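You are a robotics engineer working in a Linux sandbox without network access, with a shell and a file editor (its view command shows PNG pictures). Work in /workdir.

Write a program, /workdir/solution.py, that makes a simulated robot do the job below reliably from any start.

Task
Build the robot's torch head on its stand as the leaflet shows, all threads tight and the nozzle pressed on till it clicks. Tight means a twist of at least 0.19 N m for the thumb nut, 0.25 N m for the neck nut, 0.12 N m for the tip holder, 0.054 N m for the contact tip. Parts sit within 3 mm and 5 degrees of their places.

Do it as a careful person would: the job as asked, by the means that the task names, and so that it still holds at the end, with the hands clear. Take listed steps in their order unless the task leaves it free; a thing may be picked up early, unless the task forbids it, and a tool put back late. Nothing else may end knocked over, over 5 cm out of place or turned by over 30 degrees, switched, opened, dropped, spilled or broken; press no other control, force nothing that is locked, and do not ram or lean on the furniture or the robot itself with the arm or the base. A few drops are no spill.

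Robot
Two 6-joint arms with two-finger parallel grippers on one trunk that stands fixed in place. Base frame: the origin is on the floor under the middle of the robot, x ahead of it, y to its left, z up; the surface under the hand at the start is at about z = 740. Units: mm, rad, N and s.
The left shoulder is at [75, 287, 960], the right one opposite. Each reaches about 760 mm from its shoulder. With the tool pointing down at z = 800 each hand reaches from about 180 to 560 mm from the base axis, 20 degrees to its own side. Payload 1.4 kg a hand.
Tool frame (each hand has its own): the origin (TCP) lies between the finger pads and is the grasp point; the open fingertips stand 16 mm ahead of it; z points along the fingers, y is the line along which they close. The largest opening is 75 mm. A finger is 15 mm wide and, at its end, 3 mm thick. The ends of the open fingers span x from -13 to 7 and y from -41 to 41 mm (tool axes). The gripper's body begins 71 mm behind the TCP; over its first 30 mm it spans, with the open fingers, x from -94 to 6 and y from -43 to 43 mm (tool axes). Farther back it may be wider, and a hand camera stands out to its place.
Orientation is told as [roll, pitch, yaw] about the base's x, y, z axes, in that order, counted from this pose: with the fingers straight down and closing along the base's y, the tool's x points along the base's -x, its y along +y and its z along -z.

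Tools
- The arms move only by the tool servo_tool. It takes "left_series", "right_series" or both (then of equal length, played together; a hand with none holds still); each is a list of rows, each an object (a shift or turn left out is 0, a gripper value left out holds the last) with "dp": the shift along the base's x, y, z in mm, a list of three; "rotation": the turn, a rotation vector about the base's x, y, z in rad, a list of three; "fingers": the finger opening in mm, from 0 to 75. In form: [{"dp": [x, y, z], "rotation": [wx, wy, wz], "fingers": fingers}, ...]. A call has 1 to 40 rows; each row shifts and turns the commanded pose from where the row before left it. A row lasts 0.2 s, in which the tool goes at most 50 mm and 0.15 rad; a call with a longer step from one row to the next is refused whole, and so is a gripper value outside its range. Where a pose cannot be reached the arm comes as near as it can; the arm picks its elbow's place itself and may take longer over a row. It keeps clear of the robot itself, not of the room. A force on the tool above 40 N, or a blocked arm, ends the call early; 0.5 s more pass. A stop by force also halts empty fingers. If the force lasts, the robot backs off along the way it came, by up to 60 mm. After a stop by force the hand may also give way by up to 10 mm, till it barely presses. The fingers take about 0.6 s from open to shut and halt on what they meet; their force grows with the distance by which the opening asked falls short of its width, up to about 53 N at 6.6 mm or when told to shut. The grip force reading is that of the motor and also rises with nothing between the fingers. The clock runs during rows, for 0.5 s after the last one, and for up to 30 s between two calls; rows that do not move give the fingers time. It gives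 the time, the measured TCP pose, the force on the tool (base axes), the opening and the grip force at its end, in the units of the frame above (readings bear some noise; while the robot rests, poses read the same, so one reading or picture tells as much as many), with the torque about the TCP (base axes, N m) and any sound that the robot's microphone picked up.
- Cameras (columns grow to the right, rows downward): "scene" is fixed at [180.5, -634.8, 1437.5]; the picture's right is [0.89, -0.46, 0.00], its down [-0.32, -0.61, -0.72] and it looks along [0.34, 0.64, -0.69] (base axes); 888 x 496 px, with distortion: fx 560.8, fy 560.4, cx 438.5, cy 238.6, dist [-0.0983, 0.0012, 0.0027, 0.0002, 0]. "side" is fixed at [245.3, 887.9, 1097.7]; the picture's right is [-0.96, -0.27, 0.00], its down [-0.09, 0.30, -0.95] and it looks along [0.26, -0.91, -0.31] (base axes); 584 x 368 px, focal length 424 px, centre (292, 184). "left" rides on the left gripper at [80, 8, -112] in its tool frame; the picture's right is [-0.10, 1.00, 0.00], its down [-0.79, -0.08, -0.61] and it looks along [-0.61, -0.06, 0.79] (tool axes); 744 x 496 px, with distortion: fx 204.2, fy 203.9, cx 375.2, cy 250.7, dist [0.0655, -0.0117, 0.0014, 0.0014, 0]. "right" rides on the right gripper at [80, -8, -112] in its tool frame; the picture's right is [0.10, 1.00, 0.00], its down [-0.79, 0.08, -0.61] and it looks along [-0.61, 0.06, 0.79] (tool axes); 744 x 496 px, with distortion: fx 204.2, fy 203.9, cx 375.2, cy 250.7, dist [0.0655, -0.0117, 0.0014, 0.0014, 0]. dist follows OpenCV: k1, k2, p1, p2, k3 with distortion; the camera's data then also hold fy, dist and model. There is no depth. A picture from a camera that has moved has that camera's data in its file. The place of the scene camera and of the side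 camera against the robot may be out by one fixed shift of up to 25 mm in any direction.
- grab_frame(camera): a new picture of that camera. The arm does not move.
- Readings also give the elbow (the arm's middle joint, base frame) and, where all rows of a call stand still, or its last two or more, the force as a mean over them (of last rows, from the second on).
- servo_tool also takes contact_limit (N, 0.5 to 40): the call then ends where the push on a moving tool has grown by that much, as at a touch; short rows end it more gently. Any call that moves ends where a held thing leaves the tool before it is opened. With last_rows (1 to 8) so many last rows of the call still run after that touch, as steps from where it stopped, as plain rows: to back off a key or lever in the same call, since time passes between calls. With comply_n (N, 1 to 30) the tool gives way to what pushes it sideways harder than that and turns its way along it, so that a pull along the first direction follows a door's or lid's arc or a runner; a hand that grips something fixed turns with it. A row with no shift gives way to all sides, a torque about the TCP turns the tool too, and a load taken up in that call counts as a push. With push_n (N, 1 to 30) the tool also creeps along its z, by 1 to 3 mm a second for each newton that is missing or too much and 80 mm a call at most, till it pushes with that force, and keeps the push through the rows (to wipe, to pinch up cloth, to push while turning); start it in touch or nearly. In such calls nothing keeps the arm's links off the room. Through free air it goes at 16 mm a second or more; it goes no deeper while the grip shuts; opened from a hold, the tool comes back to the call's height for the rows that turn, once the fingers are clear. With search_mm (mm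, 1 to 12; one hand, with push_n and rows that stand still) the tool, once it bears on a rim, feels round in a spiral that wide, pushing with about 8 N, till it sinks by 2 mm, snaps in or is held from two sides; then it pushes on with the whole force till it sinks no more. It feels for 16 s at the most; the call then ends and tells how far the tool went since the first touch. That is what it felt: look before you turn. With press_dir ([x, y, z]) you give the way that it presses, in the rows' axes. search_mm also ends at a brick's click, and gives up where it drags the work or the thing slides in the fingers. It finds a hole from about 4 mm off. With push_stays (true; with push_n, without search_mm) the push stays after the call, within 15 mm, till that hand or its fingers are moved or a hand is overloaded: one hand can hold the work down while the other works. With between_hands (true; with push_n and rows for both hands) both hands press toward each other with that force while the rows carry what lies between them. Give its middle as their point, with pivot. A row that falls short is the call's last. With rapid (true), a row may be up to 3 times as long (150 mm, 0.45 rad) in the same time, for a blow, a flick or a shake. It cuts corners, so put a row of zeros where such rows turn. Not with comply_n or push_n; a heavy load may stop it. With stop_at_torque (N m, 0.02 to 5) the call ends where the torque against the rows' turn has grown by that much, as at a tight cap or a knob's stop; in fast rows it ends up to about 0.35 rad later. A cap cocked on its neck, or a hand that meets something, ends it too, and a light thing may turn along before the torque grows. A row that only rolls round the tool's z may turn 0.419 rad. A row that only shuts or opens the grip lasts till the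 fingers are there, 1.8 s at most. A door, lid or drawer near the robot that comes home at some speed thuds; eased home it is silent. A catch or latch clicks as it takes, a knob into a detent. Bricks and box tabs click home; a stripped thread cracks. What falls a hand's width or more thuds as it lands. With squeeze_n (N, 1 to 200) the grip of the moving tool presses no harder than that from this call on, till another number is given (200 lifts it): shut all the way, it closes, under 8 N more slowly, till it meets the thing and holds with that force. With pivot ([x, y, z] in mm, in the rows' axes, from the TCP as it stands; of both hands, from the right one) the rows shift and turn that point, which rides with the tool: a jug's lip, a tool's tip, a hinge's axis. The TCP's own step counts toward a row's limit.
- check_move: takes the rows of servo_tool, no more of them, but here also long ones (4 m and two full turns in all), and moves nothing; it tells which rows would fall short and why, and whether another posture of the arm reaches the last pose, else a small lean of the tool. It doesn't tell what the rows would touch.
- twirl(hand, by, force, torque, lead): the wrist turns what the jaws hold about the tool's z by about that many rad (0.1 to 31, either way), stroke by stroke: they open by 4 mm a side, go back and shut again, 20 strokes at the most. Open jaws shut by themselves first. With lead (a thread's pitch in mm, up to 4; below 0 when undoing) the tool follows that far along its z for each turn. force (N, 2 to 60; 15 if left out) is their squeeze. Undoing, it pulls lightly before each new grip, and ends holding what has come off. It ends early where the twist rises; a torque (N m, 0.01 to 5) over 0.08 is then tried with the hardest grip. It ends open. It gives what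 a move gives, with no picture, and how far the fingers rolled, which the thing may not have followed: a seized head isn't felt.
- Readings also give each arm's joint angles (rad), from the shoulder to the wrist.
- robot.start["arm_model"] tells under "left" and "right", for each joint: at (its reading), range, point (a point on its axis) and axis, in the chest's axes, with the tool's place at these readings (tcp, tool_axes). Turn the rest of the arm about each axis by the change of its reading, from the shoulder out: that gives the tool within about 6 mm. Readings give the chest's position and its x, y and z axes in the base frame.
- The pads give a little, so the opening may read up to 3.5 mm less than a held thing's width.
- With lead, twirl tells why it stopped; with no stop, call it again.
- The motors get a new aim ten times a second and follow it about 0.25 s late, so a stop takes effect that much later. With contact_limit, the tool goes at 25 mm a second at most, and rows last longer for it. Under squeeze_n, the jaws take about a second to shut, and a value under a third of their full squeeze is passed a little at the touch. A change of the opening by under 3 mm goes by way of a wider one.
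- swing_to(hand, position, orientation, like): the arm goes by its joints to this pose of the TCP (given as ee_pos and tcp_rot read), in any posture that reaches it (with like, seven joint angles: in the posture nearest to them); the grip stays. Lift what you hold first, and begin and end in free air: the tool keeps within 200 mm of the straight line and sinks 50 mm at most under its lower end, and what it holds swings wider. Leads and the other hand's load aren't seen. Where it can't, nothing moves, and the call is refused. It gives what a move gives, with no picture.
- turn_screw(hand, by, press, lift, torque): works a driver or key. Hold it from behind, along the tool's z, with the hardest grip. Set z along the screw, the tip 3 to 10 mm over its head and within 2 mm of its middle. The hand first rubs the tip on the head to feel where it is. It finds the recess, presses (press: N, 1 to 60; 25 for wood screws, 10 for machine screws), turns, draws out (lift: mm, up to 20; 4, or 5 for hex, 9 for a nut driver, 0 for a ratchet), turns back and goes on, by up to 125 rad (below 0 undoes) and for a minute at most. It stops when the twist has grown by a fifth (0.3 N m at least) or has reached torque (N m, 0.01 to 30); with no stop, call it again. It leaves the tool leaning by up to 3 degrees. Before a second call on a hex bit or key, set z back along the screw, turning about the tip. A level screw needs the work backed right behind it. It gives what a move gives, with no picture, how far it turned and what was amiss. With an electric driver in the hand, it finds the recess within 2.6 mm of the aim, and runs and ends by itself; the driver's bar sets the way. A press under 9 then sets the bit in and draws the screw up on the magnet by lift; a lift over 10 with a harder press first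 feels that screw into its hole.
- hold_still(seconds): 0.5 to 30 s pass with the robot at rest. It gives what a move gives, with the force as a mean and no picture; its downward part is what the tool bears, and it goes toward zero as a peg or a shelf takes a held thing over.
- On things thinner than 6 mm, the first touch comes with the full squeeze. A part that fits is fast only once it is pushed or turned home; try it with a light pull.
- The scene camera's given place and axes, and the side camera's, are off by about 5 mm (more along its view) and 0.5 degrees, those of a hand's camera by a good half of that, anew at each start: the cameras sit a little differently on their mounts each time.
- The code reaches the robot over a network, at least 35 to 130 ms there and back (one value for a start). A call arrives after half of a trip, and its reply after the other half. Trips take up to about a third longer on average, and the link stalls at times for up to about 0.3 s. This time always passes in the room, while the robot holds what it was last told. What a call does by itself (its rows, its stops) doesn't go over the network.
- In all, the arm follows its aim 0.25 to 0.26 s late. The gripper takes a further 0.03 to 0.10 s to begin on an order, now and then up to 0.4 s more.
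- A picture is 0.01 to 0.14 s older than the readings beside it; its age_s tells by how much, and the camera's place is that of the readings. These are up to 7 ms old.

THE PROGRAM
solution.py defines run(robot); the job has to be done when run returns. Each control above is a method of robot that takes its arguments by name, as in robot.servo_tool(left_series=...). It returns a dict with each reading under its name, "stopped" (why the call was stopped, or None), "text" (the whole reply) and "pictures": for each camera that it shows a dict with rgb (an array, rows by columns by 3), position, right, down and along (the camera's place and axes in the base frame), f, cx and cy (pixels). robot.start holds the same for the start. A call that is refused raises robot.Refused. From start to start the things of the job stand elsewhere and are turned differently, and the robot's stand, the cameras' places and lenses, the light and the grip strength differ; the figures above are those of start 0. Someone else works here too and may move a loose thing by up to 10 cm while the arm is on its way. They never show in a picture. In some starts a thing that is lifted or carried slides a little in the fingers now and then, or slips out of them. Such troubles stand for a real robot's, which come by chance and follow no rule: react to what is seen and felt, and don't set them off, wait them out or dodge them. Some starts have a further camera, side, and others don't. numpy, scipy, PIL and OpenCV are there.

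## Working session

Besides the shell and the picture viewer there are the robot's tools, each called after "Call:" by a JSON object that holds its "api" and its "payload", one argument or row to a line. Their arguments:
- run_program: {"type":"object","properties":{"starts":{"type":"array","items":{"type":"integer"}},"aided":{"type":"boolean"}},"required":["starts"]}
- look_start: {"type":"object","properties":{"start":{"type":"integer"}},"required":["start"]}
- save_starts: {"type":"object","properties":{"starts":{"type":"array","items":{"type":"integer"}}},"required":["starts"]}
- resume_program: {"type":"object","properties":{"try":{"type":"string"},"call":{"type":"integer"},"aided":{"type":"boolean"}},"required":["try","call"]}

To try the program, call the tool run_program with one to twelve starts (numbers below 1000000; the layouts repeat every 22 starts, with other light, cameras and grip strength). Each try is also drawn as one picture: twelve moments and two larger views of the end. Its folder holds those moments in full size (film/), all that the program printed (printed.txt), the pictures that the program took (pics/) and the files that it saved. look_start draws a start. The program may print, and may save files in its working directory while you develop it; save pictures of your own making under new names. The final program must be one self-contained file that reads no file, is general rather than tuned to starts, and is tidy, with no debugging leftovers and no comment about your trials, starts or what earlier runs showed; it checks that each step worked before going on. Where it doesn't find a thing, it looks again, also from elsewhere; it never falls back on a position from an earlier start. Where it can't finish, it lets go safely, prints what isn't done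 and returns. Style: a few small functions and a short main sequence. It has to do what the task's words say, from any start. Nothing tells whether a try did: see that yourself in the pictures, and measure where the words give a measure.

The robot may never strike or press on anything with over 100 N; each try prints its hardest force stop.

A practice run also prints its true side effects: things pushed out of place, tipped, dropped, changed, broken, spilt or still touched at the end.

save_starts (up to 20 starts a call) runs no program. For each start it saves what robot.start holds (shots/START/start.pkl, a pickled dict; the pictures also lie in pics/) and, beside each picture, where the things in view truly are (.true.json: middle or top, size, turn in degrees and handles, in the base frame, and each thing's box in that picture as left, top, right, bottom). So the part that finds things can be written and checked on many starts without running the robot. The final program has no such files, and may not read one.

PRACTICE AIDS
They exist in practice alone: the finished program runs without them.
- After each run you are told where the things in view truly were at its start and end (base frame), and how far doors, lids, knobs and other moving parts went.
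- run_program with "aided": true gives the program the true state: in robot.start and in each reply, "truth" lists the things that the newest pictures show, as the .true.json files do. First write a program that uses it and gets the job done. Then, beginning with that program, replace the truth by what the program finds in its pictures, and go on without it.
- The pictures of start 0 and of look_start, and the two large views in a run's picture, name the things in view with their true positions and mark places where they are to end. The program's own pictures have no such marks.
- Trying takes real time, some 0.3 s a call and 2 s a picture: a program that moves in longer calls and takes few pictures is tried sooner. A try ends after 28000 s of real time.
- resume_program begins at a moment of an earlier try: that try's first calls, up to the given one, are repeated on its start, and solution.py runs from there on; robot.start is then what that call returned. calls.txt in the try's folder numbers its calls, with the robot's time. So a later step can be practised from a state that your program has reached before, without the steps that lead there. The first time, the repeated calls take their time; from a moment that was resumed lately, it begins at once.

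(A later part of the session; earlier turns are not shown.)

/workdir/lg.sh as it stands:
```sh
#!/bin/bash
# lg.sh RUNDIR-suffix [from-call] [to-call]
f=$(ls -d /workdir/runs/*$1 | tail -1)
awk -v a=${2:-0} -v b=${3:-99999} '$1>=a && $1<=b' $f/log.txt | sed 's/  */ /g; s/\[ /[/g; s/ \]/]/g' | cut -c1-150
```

```bash
cd /workdir; cat src/i_handle.py src/j_main.py
```

```text
# ---------------------------------------------------------------- choosing a grasp

PITCHES = (0.55, 0.45, 0.65, 0.35, 0.75, 0.25, 0.85, 0.15, 0.92)


def grasp_pose(part, yaw, pitch):
    return grip_pose(part.pose[0] + UP * part.low, yaw, pitch)


def effort(cell, arm, tool, part, opening, rise):
    """How awkward it is to work on the part with the tool at this pose and so far above it."""
    joints = []
    for pose in (lifted(tool, rise), tool):
        joints.append(arm.reach(pose))
        if joints[-1] is None:
            return np.inf
    balls = np.vstack([hand_balls(lifted(tool, 3), min(opening, FULL_OPEN)), link_balls(arm, joints[1])])
    spare = min(room(balls, cell.things(part) + [PLATFORM]), headroom(placed(PALM, tool)))
    if spare < 2:
        return np.inf
    return 10 / spare + (0.35 / min(q[2] for q in joints)) ** 2 + 0.4 * joints[1][5] ** 2 + cell.whim()


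def hidden(cell, arm, tool, part):
    """The share of the part that other things hide from the hand's camera."""
    eye = arm.camera_pose(tool, arm.errors)[0]
    ring = part.width / 2 * np.array([[1, 0, 0], [0, 1, 0], [-1, 0, 0], [0, -1, 0]])
    points = part.pose[0] + np.vstack([ring + UP * part.low, ring + UP * part.height])
    rays = points[:, None] + np.linspace(0.05, 0.95, 25)[:, None] * (eye - points)[:, None]
    return np.mean(np.any([np.zeros(8), *(distance_to(*thing, rays).min(1) < 0 for thing in cell.near(eye, 150, part))], axis=0))


def placing(cell, arm, part, held, goal, rise):
    """The effort and the pose of the easiest way to set the part at the goal, turned as its shape allows."""
    tool = attach(goal, inverse(held))
    tools = [turned(tool, angle, goal[0]) for angle in np.arange(0, 6.2, part.period or 0.3)]
    return min(((effort(cell, arm, tool, part, part.width + 10, rise), tool) for tool in tools
                if abs(wrapped(tool_yaw(tool) - arm.bearing(goal[0]))) < (1.9 if part.period else 1.1)),
               key=lambda option: option[0], default=(np.inf, None))


def hover_for(cell, part):
    """How far over its seat the part is clear of what is built."""
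    seat = cell.seat(part)[0]
    tops = [other.pose[0][2] + other.height for other in cell.parts if other.done and norm((other.pose[0] - seat)[:2]) < 5]
    return max([*tops, TABLE + part.entry]) + 16 - seat[2]


def lift_for(cell, part):
    """How far over its grasp the hand is clear of the part, and the part of what it stands in."""
    top = cell.seat(part)[0][2] + hover_for(cell, part) if cell.on_torch(part) else TABLE + 54 * bool(part.slot)
    return max(top - part.pose[0][2], part.height - part.low + 12)


def plan(cell, part, goal, rise):
    """The arm, yaw and pitch of the easiest grasp that brings the part to the goal, or None."""
    least, best, lift = np.inf, None, lift_for(cell, part)
    for arm, pitch in itertools.product(cell.arms, PITCHES):
        yaws = (heading(part.pose) + np.array([0, np.pi]) if part is cell.parts[0]
                else arm.bearing(part.pose[0]) + np.arange(-1.5, 1.6, 0.25))
        takes = [(effort(cell, arm, grasp_pose(part, yaw, pitch), part, part.width + 20, lift)
                  + 6 * (pitch - 0.55) ** 2, yaw) for yaw in yaws]
        takes = sorted((cost + 4 * hidden(cell, arm, grasp_pose(part, yaw, pitch), part), yaw)
                       for cost, yaw in takes if cost < least)
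        for cost, yaw in takes[:None if part.period else 1]:
            if cost < least:
                held = attach(inverse(grasp_pose(part, yaw, pitch)), part.pose)
                cost += placing(cell, arm, part, held, goal, rise)[0]
                if cost < least:
                    least, best = cost, (arm, yaw, pitch)
    say("plan", part.name, best and best[0].side, least, best and best[1], best and best[2])
    return best


# ---------------------------------------------------------------- taking and setting down

def spot(cell, arm, part, slack, lift=0.0, least=0.3):
    """Looks at a standing part and corrects its pose."""
    view = cell.see(arm)
    spread = leeway(slack, slack, lift, 0, 0, slack * 0.008 * bool(part.period))
    pose, score = fitted(*part.thing, [view], spread, others=cell.near(part.pose[0], 150, part))
    note("spot", [view], [(part.shape, pose)], None, score, gap(part.pose, pose))
    if score < least:
        raise Trouble(f"the {part.name} is not where it was")
    part.pose = pose


def take(cell, arm, part, yaw, pitch):
    """Grips the part and lifts it."""
    rise, twist = lift_for(cell, part), yaw - heading(part.pose)
    cell.park(cell.other(arm))
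    cell.travel(arm, lifted(grasp_pose(part, yaw, pitch), rise), fingers=min(part.width + 22, FULL_OPEN))
    for slack, least in ((4, 0.45), (1, 0.35)):
        spot(cell, arm, part, slack, least=least)
        arm.settle(grasp_pose(part, heading(part.pose) + twist, pitch))
    say("at grasp", gap(grasp_pose(part, heading(part.pose) + twist, pitch), arm.pose)[:3])
    arm.grip(0)
    say("opening", arm.opening, arm.read("grasp_force"))
    if abs(arm.opening - part.width + 1) > 3:
        raise Trouble(f"the fingers missed the {part.name}")
    spot(cell, arm, part, 1, least=0)
    arm.holds, arm.held, part.pose = part, attach(inverse(arm.pose), part.pose), None
    arm.go(lifted(arm.pose, rise), mm=6)


def let_go(arm):
    part, arm.holds = arm.holds, None
    foot = attach(arm.pose, arm.held)
    part.pose = standing(*foot[0], heading(foot))
    arm.grip(part.width + 10)


def leave(arm, part):
    """Raises the open hand off the part, as far as the arm reaches."""
    heights = np.linspace(0, part.height - part.low + 10, 8)[1:]
    arm.follow(itertools.takewhile(lambda pose: arm.reach(pose, 0) is not None, (lifted(arm.pose, z) for z in heights)))


def sink(arm, axis, floor, rim, press=7.0):
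    """Lowers the held part along an upright line till its foot is at the floor or something bears it.

    It goes slowly near the height of the rim.
    """
    lag, aside, foot = 0.0, np.zeros(2), attach(arm.pose, arm.held)[0]
    while foot[2] > floor + 0.7 and lag < press:
        drop = 2 if abs(foot[2] - rim) < 5 or lag > 3.5 else 4
        miss = axis - foot[:2]
        shift = np.clip(aside + 0.8 * miss * (norm(miss) > (0.7 if foot[2] < rim - 3 else 0.2)), -5, 5) - aside
        before, aside = foot, aside + shift
        if arm.nudge(shift, drop):
            return
        foot = attach(arm.pose, arm.held)[0]
        lag = max(0.0, lag + drop - before[2] + foot[2])
        state(arm, standing(*axis, rim, heading(attach(arm.pose, arm.held))), f"sink {lag:.1f}")


def lower(cell, arm, watcher, goal, point):
    """Lowers the held part to the goal. Where it meets a rim, it rises and aims anew, each time a little elsewhere."""
    rim = point[2]
    for attempt in range(10):
        axis = goal[0][:2] + 0.35 * np.sqrt(max(attempt - 1, 0)) * np.array([np.cos(2.4 * attempt), np.sin(2.4 * attempt)])
        for height in (15, 11)[attempt == 0:]:
            arm.go(attach((np.r_[axis, rim + height], goal[1]), inverse(arm.held)), mm=6)
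        for height in (5.5, 3):
            sink(arm, axis, rim + height, rim)
            cell.gauge(arm, point, watcher)
            state(arm, (np.r_[axis, rim], goal[1]), "gauged")
        sink(arm, axis, goal[0][2] - 3, rim, 7 + 0.6 * attempt)
        cell.gauge(arm, point, watcher)
        state(arm, goal, "blocked")
        rim = attach(arm.pose, arm.held)[0][2]
        if rim < goal[0][2] + min(2.5, (point[2] - goal[0][2]) / 2):
            return
    raise Trouble(f"the {arm.holds.name} does not go on")


def put(cell, arm):
    """Sets the held part on the torch, as far as it goes without turning or pressing."""
    part = arm.holds
    seat, rise = cell.seat(part), hover_for(cell, part)
    cost, tool = placing(cell, arm, part, arm.held, seat, rise)
    if cost == np.inf:
        raise Trouble(f"no way to bring the {part.name} to its place")
    seat, entry = attach(tool, arm.held), part.entry - part.seat
    point = seat[0] + UP * entry
    cell.park(cell.other(arm))
    cell.travel(arm, lifted(tool, rise))
    watcher = cell.watch(arm, [lifted(tool, entry + 3), lifted(tool, rise), tool], point)
    say("watcher", watcher and watcher.pose[0], "worker", tool_yaw(tool))
    cell.gauge(arm, point, watcher, first=True)
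    state(arm, seat, "gauged")
    lower(cell, arm, watcher, lifted(seat, part.free), point)
    cell.park(cell.other(arm))
    if part.lead:
        start_thread(cell, arm)
    else:
        let_go(arm)
    part.pose = np.r_[seat[0][:2], part.pose[0][2]], part.pose[1]
    leave(arm, part)
    return arm


def free_places(cell, part):
    """Poses on the bench where the part would have room, those before the stand first."""
    sites = np.array([(x, y, TABLE + 4) for x in range(320, 620, 30) for y in range(-300, 420, 30)], float)
    sites = sites[np.min([distance_to(*thing, sites) for thing in cell.things(part)], axis=0) > part.radius + 30]
    handy = cell.stand.pose[0] * [1, 0.5, 1] - [110, 0, 0]
    return [standing(x, y, TABLE, yaw) for x, y, _ in sorted(sites, key=lambda site: norm(site - handy))[:40:3]
            for yaw in np.arange(0, part.period or 0.01, 0.8)]


def set_down(cell, arm, goals):
    """Stands the held part on the bench, at the first of the goals that the hand can reach."""
    part = arm.holds
    for goal in goals:
        cost, tool = placing(cell, arm, part, arm.held, goal, 25)
        if cost < np.inf and (path := cell.route(arm, lifted(tool, 25), arm.opening, 30)):
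            cell.run(arm, path)
            cell.see(arm)
            arm.go(lifted(tool, 8), mm=6)
            sink(arm, goal[0][:2], TABLE - 2, TABLE)
            let_go(arm)
            part.pose = standing(*part.pose[0][:2], TABLE, heading(part.pose))
            return leave(arm, part)
    raise Trouble(f"no place to set the {part.name} down")


def bring_nearer(cell, part):
    """Moves a part that no grasp brings to the torch to a place from which one does."""
    for goal in free_places(cell, part):
        if grasp := plan(cell, part, goal, 25):
            here, part.pose = part.pose, goal
            onward = plan(cell, part, cell.seat(part), hover_for(cell, part))
            part.pose = here
            if onward:
                take(cell, grasp[0], part, *grasp[1:])
                return set_down(cell, grasp[0], [goal, *free_places(cell, part)])
    raise Trouble(f"no grasp for the {part.name}")


def fetch(cell, part):
    """Picks the part up with a grasp that suits its place on the torch; tells the arm."""
    for _ in range(3):
        if grasp := plan(cell, part, cell.seat(part), hover_for(cell, part)):
            take(cell, grasp[0], part, *grasp[1:])
            return grasp[0]
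        bring_nearer(cell, part)
    raise Trouble(f"no grasp for the {part.name}")


# ---------------------------------------------------------------- turning and pressing home

def sweep(cell, arm, part, tool):
    """The widest run of turns about the part that the tool can make, as its clockwise and its other end."""
    angles, things, free = np.arange(-2.2, 2.25, 0.1), cell.near(part.pose[0], 250, part), []
    for angle in angles:
        pose = turned(tool, angle, part.pose[0])
        q = arm.reach(pose)
        free.append(q is not None and room(np.vstack([hand_balls(lifted(pose, 2), part.width + 9), link_balls(arm, q)]), things, 3) > 2)
    runs, count = ndimage.label(free)
    return max((angles[runs == i + 1][[0, -1]] for i in range(count)), key=np.ptp, default=np.zeros(2))


def start_thread(cell, arm):
    """Gives the held part its first turn, lets it go and turns back."""
    tool, part = arm.pose, arm.holds
    part.pose = attach(tool, arm.held)
    axis, angle = part.pose[0], min(0, sweep(cell, arm, part, tool)[0])
    arm.follow(arc(lifted(tool, -2), axis, angle), wait=1, stop_at_torque=0.3)
    angle = wrapped(tool_yaw(arm.pose) - tool_yaw(tool))
    let_go(arm)
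    arm.follow(arc(turned(tool, angle, axis), axis, -angle))


def close_in(cell, arm, part, yaw, pitch):
    """Brings the open fingers to both sides of a part on the torch."""
    cell.park(cell.other(arm))
    cell.travel(arm, lifted(grasp_pose(part, yaw, pitch), part.height - part.low + 10), fingers=part.width + 16)
    spot(cell, arm, part, 0, 2.5)
    arm.settle(grasp_pose(part, yaw, pitch))
    arm.grip(part.width + 10)


def measure(cell, arm, part, lift):
    """How far over its seat the part stands, measured against what is round it."""
    view, things, seat = cell.see(arm), cell.near(part.pose[0], 45, part), cell.seat(part)[0]
    cell.register(view, part.pose[0], things, [part.thing])
    pose, score = fitted(*part.thing, [view], leeway(0, 0, lift), others=things)
    note("measure", [view], [(part.shape, pose), *things], (pose[0], 45), score, [*(pose[0] - seat), 0, 0, 0])
    if score < 0.3:
        raise Trouble(f"the {part.name} is not on the torch")
    part.pose = pose
    return pose[0][2] - seat[2]


def stroke(arm, part, pitch, yaw, angle):
    """Turns the part clockwise from this yaw; tells whether it was too tight for that."""
    axis, tool = part.pose[0], grasp_pose(part, yaw, pitch)
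    arm.settle(tool, within=1.5, tries=2)
    arm.grip(0, squeeze=part.squeeze)
    stopped = arm.follow(arc(lifted(tool, -0.5), axis, -angle, angle * part.lead / 2 / np.pi), wait=0,
                         stop_at_torque=1.4 * part.tight)
    say("stroke", angle, arm.opening, arm.read("grasp_force"), arm.read("ft_torque")[2], arm.read("wrist_force"), yaw - tool_yaw(arm.pose))
    arm.grip(part.width + 11)
    return bool(stopped) and "torque" in stopped


def swivel(arm, part, pitch, yaw):
    """Turns the open hand about the part to this yaw."""
    now = tool_yaw(arm.pose)
    arm.follow(arc(grasp_pose(part, now, pitch), part.pose[0], yaw - now), wait=2)


def screw(cell, part):
    """Turns the part down, stroke by stroke, till three in a row end at more than the twist that it needs."""
    seat, options = cell.seat(part)[0], []
    for arm, pitch in itertools.product(cell.arms, (0.35, 0.5, 0.65, 0.8)):
        last, first = arm.bearing(seat) + sweep(cell, arm, part, grasp_pose(part, arm.bearing(seat), pitch))
        if arm.reach(lifted(grasp_pose(part, (first + last) / 2, pitch), part.height - part.low + 10)) is not None:
            options.append((first - last - 0.5 * abs(pitch - 0.55) - 0.2 * cell.whim(), arm, pitch, (first + last) / 2, first - last))
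    if not options:
        raise Trouble(f"no way to turn the {part.name}")
    _, arm, pitch, middle, widest = max(options, key=lambda option: option[0])
    say("screw", arm.side, pitch, middle, widest)
    close_in(cell, arm, part, middle, pitch)
    heights, stalls, angle = [measure(cell, arm, part, 2.5)], 0, widest
    while stalls < 3 and len(heights) < 70 and (len(heights) < 9 or heights[-9] - heights[-1] > 0.4):
        swivel(arm, part, pitch, middle + angle / 2)
        stalls = stalls + 1 if stroke(arm, part, pitch, middle + angle / 2, angle) else 0
        swivel(arm, part, pitch, middle)
        heights.append(measure(cell, arm, part, 0.6))
        slowed = heights[-1] < 1.5 and heights[-2] - heights[-1] < 0.06 * part.lead * angle
        angle = min(widest, 1.0) if stalls or slowed else widest
    leave(arm, part)
    if heights[-1] > 1.8:
        raise Trouble(f"the {part.name} does not turn down")
    return arm


def press(cell, part):
    """Grips the part, with the fingers as steep as they reach, and presses it down till it clicks."""
    seat, rise = cell.seat(part)[0], part.height - part.low + 10
    options = [(effort(cell, arm, grasp_pose(part, arm.bearing(seat), pitch), part, part.width + 16, rise) + 8 * pitch, arm, pitch)
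               for arm, pitch in itertools.product(cell.arms, PITCHES)]
    _, arm, pitch = min(options, key=lambda option: option[0])
    close_in(cell, arm, part, arm.bearing(seat), pitch)
    if measure(cell, arm, part, 2.5) > 1.5:
        arm.settle(grasp_pose(part, arm.bearing(seat), pitch))
        arm.grip(0)
        clicks, before = arm.clicks, arm.pose[0]
        for _ in range(14):
            if arm.nudge((0, 0), 2.5) or arm.clicks > clicks or arm.read("wrist_force")[2] > 32:
                break
            say("press", pitch, arm.pose[0] - before, arm.read("wrist_force"))
        arm.go(arm.pose)
        arm.grip(part.width + 10)
    leave(arm, part)
    return arm


# ---------------------------------------------------------------- looking over the bench

# Poses of the left hand (x, y, z, yaw, pitch) from which its camera covers its half of the bench.
OUTLOOKS = [(300, 480, 990, 0.5, -0.1), (470, 540, 950, 1.0, 0.25), (600, 480, 930, -0.2, 0.7), (510, 330, 930, 0.7, 0.1),
            (430, 380, 920, -0.8, 0.7), (340, 250, 990, -0.2, -0.05), (330, 90, 930, -1.3, 0.15), (470, 110, 940, 0.3, 0.15),
            (570, 60, 930, -0.7, 0.65), (540, 230, 930, -1.0, 0.25)]


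def look_round(cell, aside):
    """Pictures of the whole bench, from the usual outlooks shifted a little."""
    views = []
    for arm in cell.arms:
        cell.park(cell.other(arm))
        for x, y, z, yaw, pitch in OUTLOOKS:
            pose = np.array([x - abs(aside), arm.sign * y + aside, z]), tool_axes(arm.sign * yaw, pitch)
            if (q := arm.reach(pose, 0)) is not None and cell.gaps(arm, FULL_OPEN)(q)[1] > 20:
                if path := cell.route(arm, pose, FULL_OPEN, 20):
                    cell.run(arm, path)
                    views.append(cell.see(arm))
    return views


def guesses_for(cell, part, volume):
    """Where the part may be: in its slot in the rack, on the bench, or on the torch."""
    if part.slot and cell.rack.pose is not None:
        yield from (attach(cell.rack.pose, standing(way * part.slot[0], 0, part.slot[1])) for way in (1, -1))
    free = np.min([distance_to(*thing, SITES + 4 * UP) for thing in cell.things() + [PLATFORM]], axis=0) > 8
    yield from likely_poses(part, volume, free)[:8]


def survey(cell):
    """Finds every thing that is not yet on the torch or in a hand."""
    views = look_round(cell, cell.dice.uniform(-8, 8) * cell.daring)
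    if cell.bench is None:
        views = calibrate(cell.arms, views)
        cell.bench = Bench(views)
    volume = colour_volume(views)
    cell.leaflet.pose = leaflet_pose(volume)
    wanted = [part for part in cell.all[:0:-1] if not part.done and part not in (arm.holds for arm in cell.arms)]
    for part in wanted:
        part.pose = None
    for part in sorted(wanted, key=lambda part: -part.radius):
        part.pose = confirm(part, guesses_for(cell, part, volume), views, cell.things())
    cell.stand.done = cell.stand.pose is not None
    part = next(part for part in cell.parts if not part.done)
    if part.pose is None and part in wanted and cell.stand.done:
        heights = np.arange(0, part.entry - part.seat + 3, 4)
        part.pose = confirm(part, [lifted(cell.seat(part), z) for z in heights], views, cell.things(), lift=2)
    note("survey", views, [])


# ---------------------------------------------------------------- the job

def check(cell, arm, part):
    """Looks whether the part sits in its place."""
    seat = cell.seat(part)
    spot(cell, arm, part, 0.5, 1.5)
    miss = gap(seat, part.pose)
    say("rests", part.name, miss)
    if norm(miss[:2]) > 3.5 or miss[2] > 2.5:
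        raise Trouble(f"the {part.name} is {norm(miss[:3]):.0f} mm from its place")
    if not part.period:
        part.pose = standing(*seat[0][:2], part.pose[0][2])
    part.done = True


def fit_part(cell, part):
    """Takes the part from wherever it is now to its place, and makes it fast."""
    arm = next((arm for arm in cell.arms if arm.holds), None)
    if not cell.stand.done or arm is None and part.pose is None:
        raise Trouble(f"the {part.name if cell.stand.done else 'stand'} is not to be seen")
    if arm or not cell.on_torch(part) or part.pose[0][2] > TABLE + part.seat + part.free + 3:
        arm = put(cell, arm or fetch(cell, part))
    if part.lead:
        arm = screw(cell, part)
    elif part.free or arm is None:
        arm = press(cell, part)
    check(cell, arm, part)


def back_off(cell):
    """Opens empty fingers and raises both hands from whatever they were at."""
    for arm in cell.arms:
        if not arm.holds:
            arm.go(arm.pose)
            arm.grip(min(arm.opening + 10, FULL_OPEN))
        rise = hover_for(cell, arm.holds) + cell.seat(arm.holds)[0][2] - attach(arm.pose, arm.held)[0][2] if arm.holds else 40
        if arm.pose[0][2] < TABLE + 240:
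            poses = (lifted(arm.pose, z) for z in np.arange(5, max(rise, 20), 5))
            arm.follow(itertools.takewhile(lambda pose: arm.reach(pose, 0) is not None, poses))


def recover(cell, attempt):
    """Gets ready for another attempt: a held part is tried once more as it is, then set down and found anew."""
    back_off(cell)
    for arm in cell.arms:
        if arm.holds and not arm.holds.slot and attempt % 2:
            cell.park(cell.other(arm))
            set_down(cell, arm, free_places(cell, arm.holds))
    if not any(arm.holds for arm in cell.arms):
        survey(cell)


def install(cell, part):
    """Tries the part, each time a little otherwise, till it is in place; tells whether it is."""
    for attempt in range(6):
        cell.daring = 1.5 * bool(attempt)
        try:
            if attempt or cell.bench is None:
                recover(cell, attempt - 1)
            fit_part(cell, part)
            return True
        except Trouble as trouble:
            print(f"{part.name}: {trouble}")
            say("TROUBLE", trouble)
    return False


def clear_hands(cell):
    """Sets down what is held and takes both hands away."""
    for arm in sorted(cell.arms, key=lambda arm: arm.holds is not None):
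        try:
            if arm.holds:
                back_off(cell)
                set_down(cell, arm, free_places(cell, arm.holds))
            cell.park(arm)
        except Trouble as trouble:
            print(trouble)


def run(robot):
    cell = Cell(robot)
    for part in cell.parts:
        if not install(cell, part):
            break
    clear_hands(cell)
    missing = [part.name for part in cell.parts if not part.done]
    print("Not done: " + ", ".join(missing) if missing else "The torch head is built.")
```

```bash
cd /workdir; grep -n "PART\|TROUBLE\|!!" runs/044_start67/log.txt | cut -c1-200 | grep -v "torque" | head -50
```

```text
1:    0     0 PART insulating plate
53:   94   236 PART torch body
85:  138   304 PART thumb nut
144:  269   547 PART thumb nut
207:  405   813 PART rubber boot
257:  470   924 PART torch neck
260:  473   935 TROUBLE the torch neck is not where it was
277:  534  1057 !! stopped in row 11 (left hand): the force on the tool passed its limit at 42 N (the reading 
278:  534  1057 TROUBLE the torch neck has left the fingers
294:  593  1184 TROUBLE the fingers missed the torch neck
320:  640  1283 TROUBLE the torch neck is not to be seen
336:  697  1395 TROUBLE the fingers missed the torch neck
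352:  756  1520 TROUBLE the fingers missed the torch neck
```

```bash
cd /workdir; cat show.py; ls runs/044_start67; cat off.py | head -60
```

```text
exec(open('off.py').read())
S=loads(glob.glob(f'runs/*{sys.argv[1]}/shots.pkl')[-1]); ims=[]
sel=[i for a in sys.argv[2:] for i in (range(int(a.split('-')[0]),int(a.split('-')[1])+1) if '-' in a else [int(a)])] or range(len(S))
n=len(sel); size=470 if n<=12 else 380 if n<=20 else 270
for i in list(sel)[:49]:
    tag,v,things,within=S[i]; unpack(v)
    im=overlay(v,things,size,pad=10,draw=not os.environ.get('RAW'),within=within) if things and not os.environ.get('FULL') else cv2.resize(255*(v.rgb[::-1,::-1]/255).clip(0,1)**0.6,(size*4//3,size*8//9))
    im=np.ascontiguousarray(im.clip(0,255)).astype(np.uint8); cv2.putText(im,f'{i} {v.side[0]} {tag}',(5,18),0,0.55,(255,255,0),2); ims.append(im)
tile(ims)
calls.txt
film
film.png
log.txt
pics
printed.txt
shots.pkl
solution.py
st_1.pkl
st_2.pkl
st_3.pkl
st_4.pkl
st_5.pkl
st_6.pkl
import glob
for f in sorted(glob.glob('/workdir/src/[a-y]_*.py'))+['/workdir/src/dev.py']: exec(compile(open(f).read(),f,'exec'))
class Fake:
    def __init__(s,log): s.start=log[0][2]
    def grab_frame(s,camera): return s.cur
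def views_of(run,arms=None):
    log=pickle.load(open(f'/workdir/runs/{run}/log.pkl','rb')); fk=Fake(log)
    if arms is None: arms=[Arm(fk,s) for s in('left','right')]
    for a in arms: a.robot=fk
    V=[]
    for n,k,r in log[1:]:
        if n=='grab_frame':
            if k['camera'] in('left','right'): fk.cur=r; V.append(arms[k['camera']=='right'].look())
        elif 'left_ee_pos' in r:
            for a in arms: a.note(r)
    return arms,V
def tile(ims,f='/workdir/v/a.png',w=1900):
    ims=[np.clip(i if i.ndim==3 else np.dstack([i]*3),0,255).astype(np.uint8) for i in ims]
    rows=[[]]
    for i in ims:
        if rows[-1] and sum(j.shape[1] for j in rows[-1])+i.shape[1]>w: rows.append([])
        rows[-1].append(i)
    R=[np.hstack([np.pad(i,((0,max(j.shape[0] for j in r)-i.shape[0]),(0,0),(0,0))) for i in r]) for r in rows]
    cv2.imwrite(f,np.vstack([np.pad(r,((0,0),(0,max(j.shape[1] for j in R)-r.shape[1]),(0,0))) for r in R])[...,::-1])
def grid(v,o,e1,e2,r1,r2,S=8,gam=0.6,step=5):
    u,w=np.meshgrid(np.arange(r1[0],r1[1],1/S),np.arange(r2[1],r2[0],-1/S))
    m=v.project(np.array(o,float)+u[...,None]*np.array(e1)+w[...,None]*np.array(e2)).astype(np.float32)
    im=cv2.remap((255*(v.rgb/255).clip(0,1)**gam).astype(np.uint8),m[...,0],m[...,1],cv2.INTER_LANCZOS4)
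    for a in range(int(np.ceil(r1[0]/step))*step,int(r1[1]),step):
        for b in range(int(np.ceil(r2[0]/step))*step,int(r2[1]),step):
            big=a%(2*step)==0 and b%(2*step)==0
            cv2.circle(im,(int((a-r1[0])*S),int((r2[1]-b)*S)),1,(0,255,255) if big else (255,0,255),-1)
            if a==int(np.ceil(r1[0]/step))*step and b%(2*step)==0: cv2.putText(im,str(b),(0,int((r2[1]-b)*S)),0,0.4,(255,255,255),1)
            if b==int(np.ceil(r2[0]/step))*step and a%(2*step)==0: cv2.putText(im,str(a),(int((a-r1[0])*S)-8,im.shape[0]-3),0,0.35,(255,255,255),1)
    return im
def side(v,xy,r1,r2,**k):
    d=np.r_[xy,0]-v.pose[0]; e=np.array([d[1],-d[0],0])/np.hypot(d[0],d[1]); return grid(v,np.r_[xy,0],e,UP,r1,r2,**k)
def top(v,o,r,**k): return grid(v,o,[0,-1.,0],[1.,0,0],(-r[0],r[0]),(-r[1],r[1]),**k)
import json
def truth(s):
    T={}
    for c in('scene','left','right','side'):
        f=f'/workdir/shots/{s%22}/pics/000_{c}.true.json'
        if os.path.exists(f):
            for t in json.load(open(f))['things']: T[(t['name'],tuple(t['centre']))]=t
    return list(T.values())
def overlay(v,things,size=420,pad=6,gam=0.6,others=(),draw=True,within=None):
    px=v.project(visible_edges(things,v,others,within)[0])
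    if len(px)==0: return np.zeros((size,size,3))
    c=(px.max(0)+px.min(0))/2; r=(px.max(0)-px.min(0)).max()/2+pad; S=size/(2*r)
    M=np.array([[S,0,-S*(c[0]-r)],[0,S,-S*(c[1]-r)]])
    im=cv2.warpAffine((255*(v.rgb/255).clip(0,1)**gam).astype(np.uint8),M,(size,size),flags=cv2.INTER_CUBIC)
    if draw:
        for p in px@M[:,:2].T+M[:,2]: cv2.circle(im,(int(p[0]*16),int(p[1]*16)),14,(0,255,255),-1,cv2.LINE_AA,4)
    return im[::-1,::-1]
def good_views(V,p,n=3):
    o=[]
    for v in V:
        u=v.project(p[None]+[0,0,15.])[0]
        if 30<u[0]<714 and 20<u[1]<(205 if 190<u[0]<555 else 470): o.append((norm(v.pose[0]-p),v))
```

```bash
cd /workdir; ./lg.sh start67 460 600 | cut -c1-170; ./lg.sh start73 | grep -A22 "PART torch neck" | cut -c1-170
```

```text
 460 895 sink 1.9 e [-0.1 0.3 -32.2] [-0.5 0.1 0.] cmd [2.6 0.4 -0.4] F [-3.5 0.7 8.3] 49.7
 461 896 sink 4.9 e [0.3 0.5 -33.2] [-0.5 0.1 -0.] cmd [2.2 0.2 -3.4] F [-10.3 3.4 18.7] 49.7
 462 897 sink 6.3 e [0.3 -0.3 -33.8] [-0.6 0.1 -0.] cmd [2.2 1. -4.8] F [-11.4 3.6 23.5] 49.7
 463 899 sink 7.6 e [0.1 -0.3 -34.5] [-0.6 0.1 -0.] cmd [2.4 1. -6.1] F [-14.1 4.9 26.9] 49.7
 465 901 #112 gauge 0.63 [-0.39 0.04 -0.12] [-0. 0.4 0.] [(0.82, [-0.2, -0.4, 0.5], 0.68), (0.0,)]
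 465 901 blocked e [1. 0.2 0.7] [-0.4 -0. 0.3] cmd [2.4 1. -6.1] F [-14.1 4.9 26.9] 49.7
 470 924 #114 spot 0.67 [0.57 0.45 0.87] [0. 0. 0.] [(0.84,)]
 470 924 rests rubber boot [0.57 0.45 1.55 0. 0. -1.78]
 470 924 state 5 calls 470 cpu 79 MB 246
 470 924 PART torch neck
 470 924 plan torch neck left 1.25 -0.55 0.65
 473 935 #115 spot 0.4 [-0.08 0.6 0.] [0. 0. 0.] [(0.8,)]
 473 935 TROUBLE the torch neck is not where it was
 520 1024 confirm rack [568.41 -73.12 740.] 1.56 0.63
 520 1025 confirm neck nut [573.65 122.01 740.] 0.0 0.79
 520 1025 confirm insulator sleeve [622.19 -261.3 740.] 0.0 0.7
 520 1026 confirm gas nozzle [432.02 136.37 740.] 0.0 0.7
 520 1026 confirm torch neck [569.42 -13.07 764.] 1.56 0.58
 520 1027 confirm gas diffuser [454.08 -210.67 740.] 0.0 0.75
 520 1027 confirm tip holder [607.07 -184.56 740.] 0.0 0.69
 520 1027 confirm contact tip [567.3 -128.19 775.] 1.56 0.66
 520 1028 confirm wire liner [568.29 -73.42 744.] 1.56 0.65
 520 1028 #116 survey 0 [0. 0. 0.] [0. 0. 0.] [(0.84,), (0.89,)]
 520 1028 plan torch neck left 2.04 -0.3 0.75
 524 1044 #136 spot 0.58 [2.63 -0.17 0.] [0. 0. 0.] [(0.74,)]
 528 1049 #137 spot 0.55 [0.89 0.57 0.] [0. 0. -0.] [(0.68,)]
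 531 1053 at grasp [11.04 -4.22 9.29]
 532 1054 opening 15.6 54.6
 533 1055 #138 spot 0.51 [-1.61 -0.89 0.] [0. 0. -0.] [(0.65,)]
 534 1057 !! stopped in row 11 (left hand): the force on the tool passed its limit at 42 N (the reading 
 534 1057 TROUBLE the torch neck has left the fingers
 581 1153 confirm rack [568.37 -73.22 740.] 1.55 0.65
 581 1153 confirm neck nut [573.57 121.8 740.] 0.0 0.78
 581 1154 confirm insulator sleeve [622.19 -261.3 740.] 0.0 0.7
 581 1154 confirm gas nozzle [431.98 136.42 740.] 0.0 0.69
 581 1155 confirm torch neck [569.25 -12.68 764.] 1.55 0.49
 581 1155 confirm gas diffuser [454.16 -210.66 740.] 0.0 0.75
 581 1155 confirm tip holder [607.11 -184.53 740.] 0.0 0.69
 581 1156 confirm contact tip [567.3 -128.17 775.] 1.55 0.66
 581 1156 confirm wire liner [568.21 -73.39 744.] 1.55 0.65
 581 1156 #139 survey 0 [0. 0. 0.] [0. 0. 0.] [(0.52,), (0.63,)]
 581 1156 plan torch neck left 1.76 -0.55 0.75
 585 1171 #159 spot 0.58 [2.18 -0.69 0.] [0. 0. -0.] [(0.76,)]
 589 1176 #160 spot 0.46 [-0.24 0.46 0.] [0. 0. 0.] [(0.72,)]
 592 1179 at grasp [-0.71 0.35 -1.13]
 593 1184 opening 21.6 55.4
 593 1184 TROUBLE the fingers missed the torch neck
 579 1175 PART torch neck
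 579 1176 plan torch neck left 1.24 -0.54 0.65
 582 1187 #160 spot 0.44 [-0.12 0.41 0.] [0. 0. -0.] [(0.83,)]
 582 1187 TROUBLE the torch neck is not where it was
 629 1269 confirm rack [565.53 -62.74 740.] 1.58 0.64
 629 1270 confirm neck nut [532.52 -236.57 740.] 0.0 0.78
 629 1270 confirm insulator sleeve [462.64 -8.03 740.] 0.0 0.73
 629 1271 confirm gas nozzle [475.59 -137.11 740.] 0.0 0.7
 629 1271 confirm torch neck [564.77 -2.46 764.] 1.58 0.57
 629 1272 confirm gas diffuser [347.55 -52.89 740.] 0.0 0.75
 629 1273 confirm tip holder [506.95 -92.46 740.] 0.0 0.71
 629 1273 confirm contact tip [565.79 -118.06 775.] 1.58 0.64
 629 1273 confirm wire liner [565.42 -63.17 744.] 1.58 0.63
 629 1273 #161 survey 0 [0. 0. 0.] [0. 0. 0.] [(0.85,), (0.89,)]
 629 1274 plan torch neck left 2.15 -0.29 0.92
 633 1292 #181 spot 0.53 [1.69 1.39 0.] [0. 0. 0.] [(0.78,)]
 637 1298 #182 spot 0.47 [-0.4 -0.64 0.] [0. 0. 0.] [(0.74,)]
 640 1301 at grasp [7.43 -3.16 8.72]
 641 1302 opening 16.5 50.8
 642 1303 #183 spot 0.41 [-0.16 0.77 0.] [0. 0. -0.] [(0.74,)]
 643 1305 !! stopped in row 11 (left hand): the force on the tool passed its limit at 40 N (the reading 
 644 1307 !! stopped in row 5 (left hand): the force on the tool passed its limit at 40 N (the readings 
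 644 1307 TROUBLE the left arm did not get through: stopped in row 5 (left hand): the force on the tool passed its limit at 40 N (the readings are fro
```

```bash
cd /workdir; python3 show.py start67 115 136 137 138 159 160; cp v/a.png v/b.png; FULL=1 python3 show.py start67 115 136 137 138
```

```text
(no output)
```

View /workdir/v/b.png

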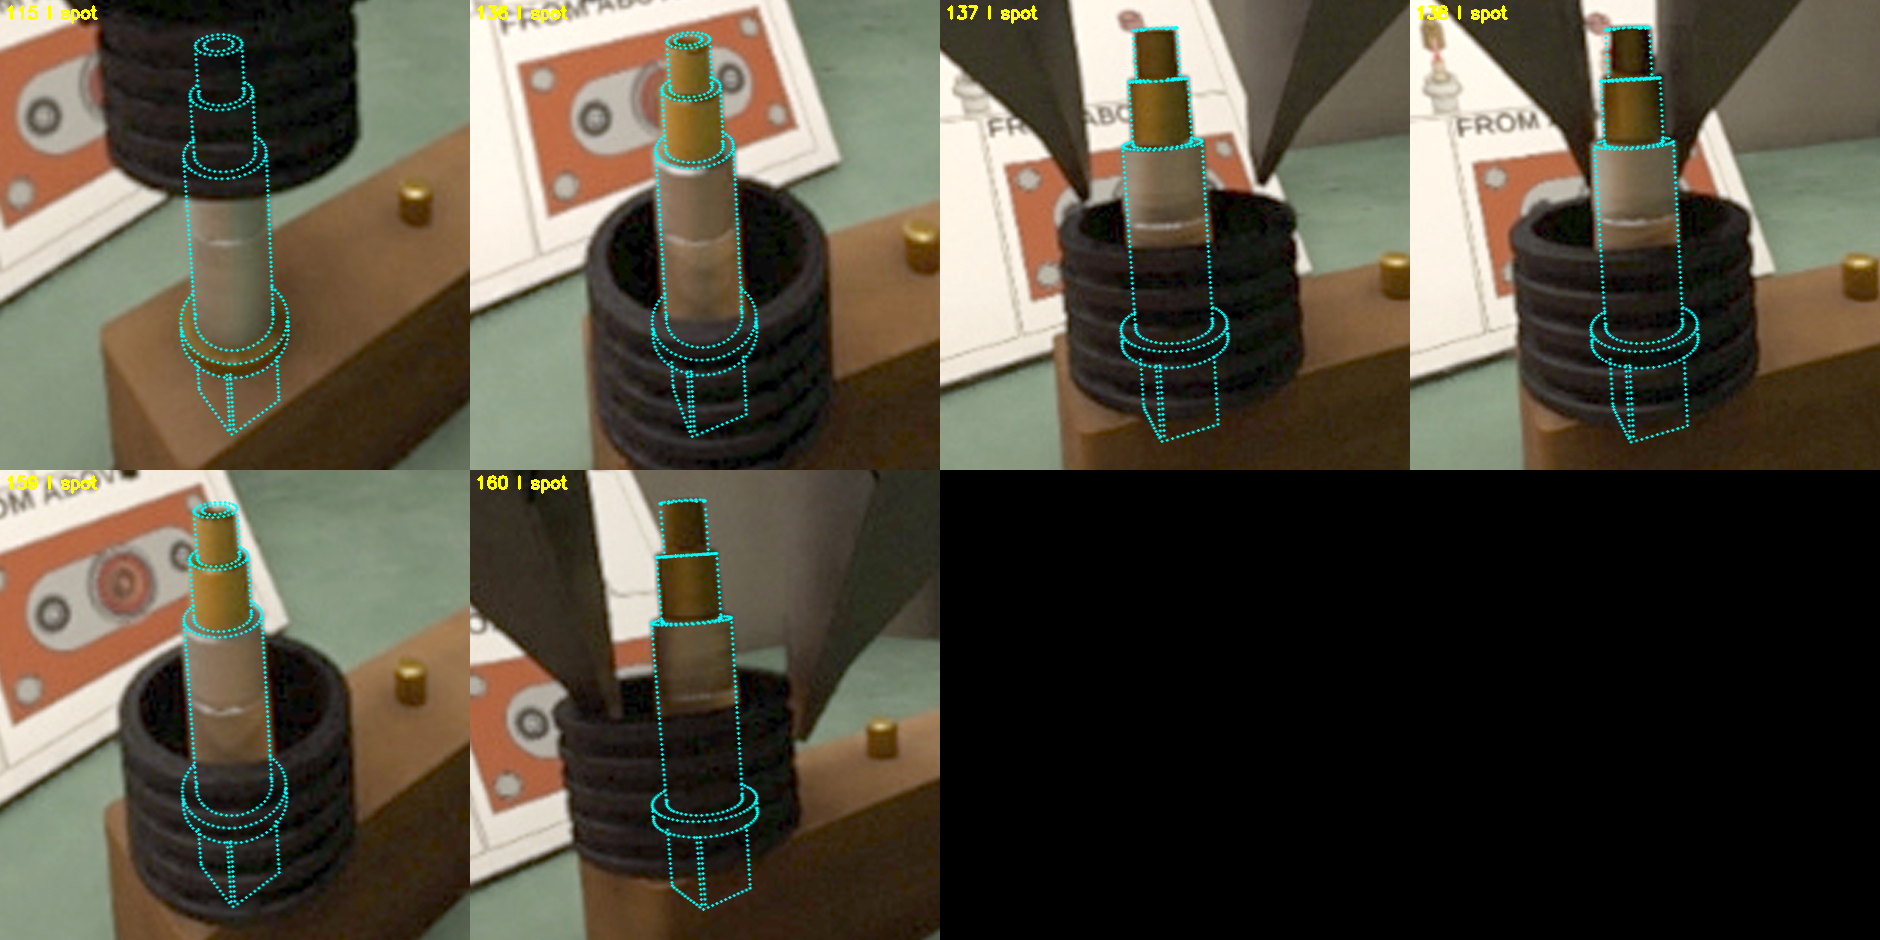

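View /workdir/v/a.png

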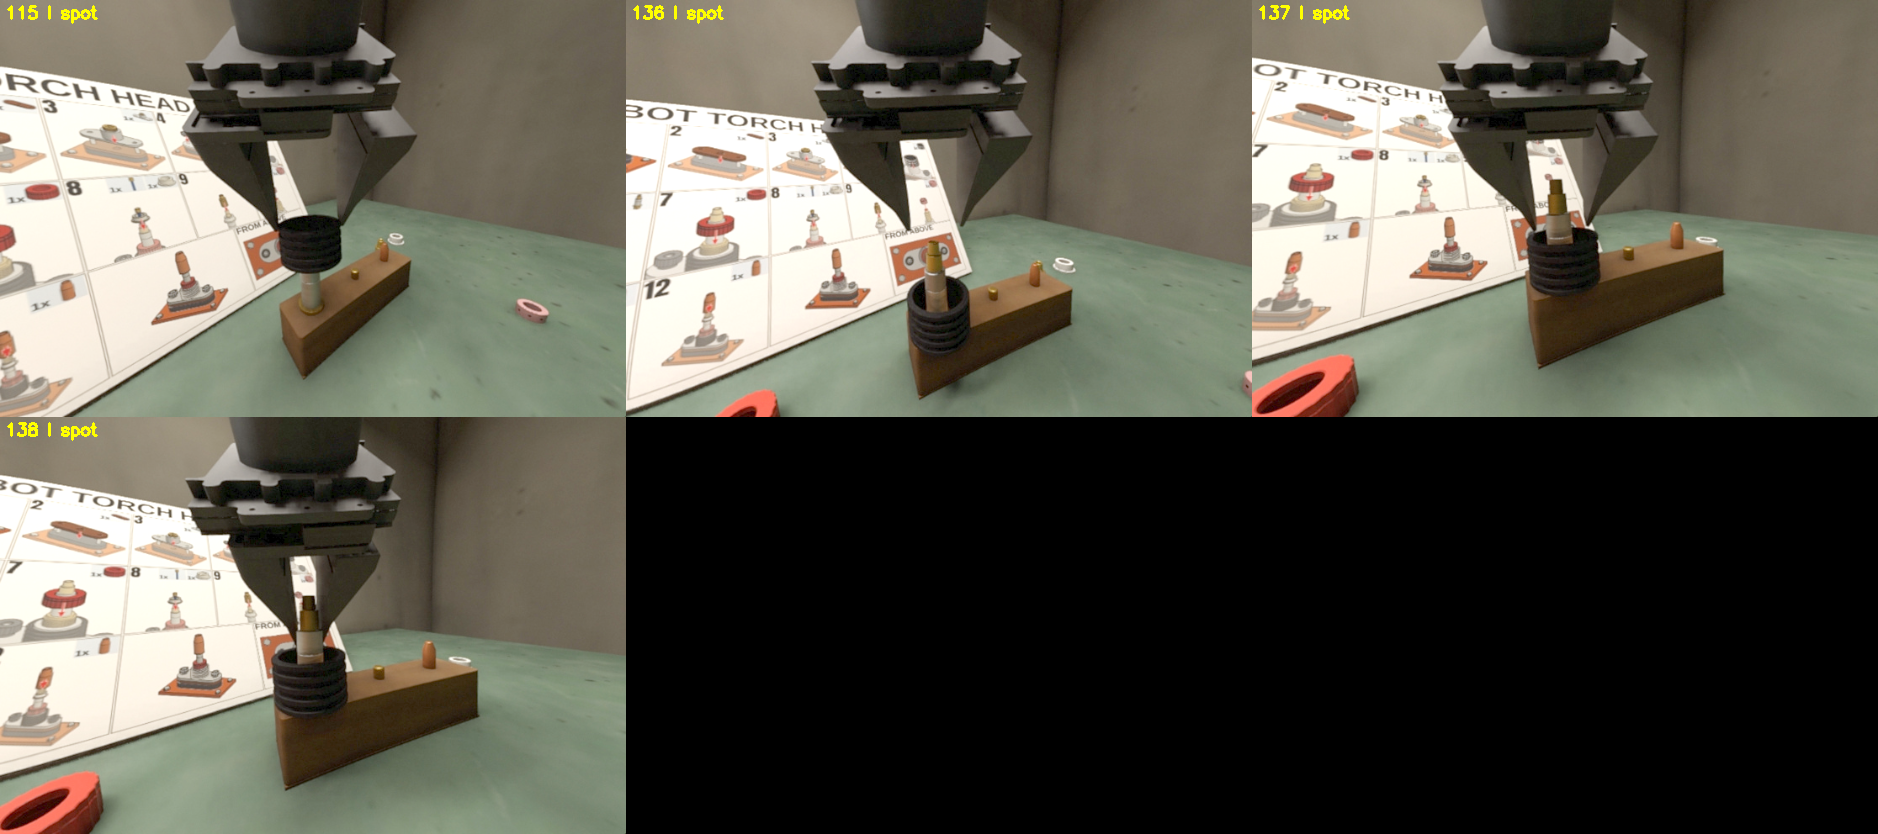

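```bash
cd /workdir; ./lg.sh start67 405 470 | cut -c1-170 | grep -v sink; FULL=1 python3 show.py start67 110 112 113 114; sed -n 463,478p runs/044_start67/calls.txt | cut -c1-300
```

```text
 405 813 #96 spot 0.66 [-0.23 -0.2 -0.54] [0. 0. 0.] [(0.84,)]
 405 813 rests thumb nut [-0.23 -0.2 -0.45 0. 0. 1.92]
 405 813 state 4 calls 405 cpu 69 MB 246
 405 813 PART rubber boot
 405 814 plan rubber boot left 1.73 -0.34 0.65
 408 820 #97 spot 0.64 [0.31 0.04 0.] [0. 0. 0.] [(0.79,)]
 412 823 #98 spot 0.63 [0.43 -0.25 0.] [0. 0. 0.] [(0.68,)]
 415 825 at grasp [0.54 0.89 0.44]
 416 826 opening 49.7 54.6
 417 827 #99 spot 0.54 [0.06 -0.1 0.] [0. 0. 0.] [(0.68,)]
 423 847 watcher [592.92 42.05 858.25] worker -0.57
 425 850 #100 gauge 0.62 [0.41 -0.08 -0.7] [-0.1 0.3 0.1] [(0.82, [0.3, 0.0, 0.4], 0.65), (0.71, [-0.2, 0.1, 0.2], 0.57)]
 425 850 gauged e [-3.4 -0.5 59.3] [-0.2 0.9 -0.2] cmd [2. 0.1 -0.8] F [-0.9 -0.5 2.] 49.7
 429 855 #102 gauge 0.59 [0.49 -0.03 -0.21] [0. -0.4 -0.] [(0.83, [0.3, 0.1, 0.4], 0.65), (0.0,)]
 429 855 gauged e [-1.3 0.2 6.3] [-0.4 0.2 -0.1] cmd [3.2 -0.1 1.7] F [-4.2 0.6 -0.1] 49.7
 434 862 #104 gauge 0.61 [-0.09 -0.16 0.04] [0. 0.3 -0.] [(0.83, [0.3, 0.2, 0.3], 0.63), (0.0,)]
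 434 862 gauged e [0.8 -0.5 0.7] [-0.5 -0.2 0.] cmd [1.3 0.8 -0.5] F [0.6 -0.6 5.9] 49.7
 444 875 #106 gauge 0.58 [-4.11 0.29 -4.62] [0.1 3.9 -0.1] [(0.26, [-1.3, -0.3, -2.1], 0.45), (0.0,)]
 444 875 blocked e [3.3 -0.4 32.] [0.8 2.7 0.7] cmd [-4.5 5.1 -13.] F [-10.7 3.2 28.4] 49.7
 451 886 #108 gauge 0.64 [5.16 -0.19 3.29] [0.2 -0.1 -0.2] [(0.84, [0.3, 0.1, 0.4], 0.61), (0.0,)]
 451 886 gauged e [-0.7 1.3 -5.9] [-0.5 0.1 0.3] cmd [2.1 1.3 0.2] F [-0.8 0. 1.4] 49.7
 453 889 #110 gauge 0.63 [-0.06 -0. 0.02] [0. -0. -0.] [(0.84, [0.3, 0.2, 0.3], 0.62), (0.0,)]
 453 889 gauged e [-0.6 1.2 -5.9] [-0.5 0.1 0.2] cmd [2.1 1.3 0.2] F [-0.8 0. 1.4] 49.7
 465 901 #112 gauge 0.63 [-0.39 0.04 -0.12] [-0. 0.4 0.] [(0.82, [-0.2, -0.4, 0.5], 0.68), (0.0,)]
 465 901 blocked e [1. 0.2 0.7] [-0.4 -0. 0.3] cmd [2.4 1. -6.1] F [-14.1 4.9 26.9] 49.7
 470 924 #114 spot 0.67 [0.57 0.45 0.87] [0. 0. 0.] [(0.84,)]
 470 924 rests rubber boot [0.57 0.45 1.55 0. 0. -1.78]
 470 924 state 5 calls 470 cpu 79 MB 246
 470 924 PART torch neck
 470 924 plan torch neck left 1.25 -0.55 0.65
463 1077.7 s servo_tool
464 1077.9 s grab_frame
465 1078.2 s grab_frame
466 1087.8 s servo_tool
467 1092.8 s servo_tool
468 1093.9 s servo_tool
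469 1096.5 s servo_tool
470 1096.7 s grab_frame
471 1106.2 s servo_tool
472 1108.8 s servo_tool
473 1108.9 s grab_frame
474 1110.7 s servo_tool
475 1111.7 s servo_tool
476 1114.4 s servo_tool
477 1115.8 s servo_tool
478 1116.9 s servo_tool
```

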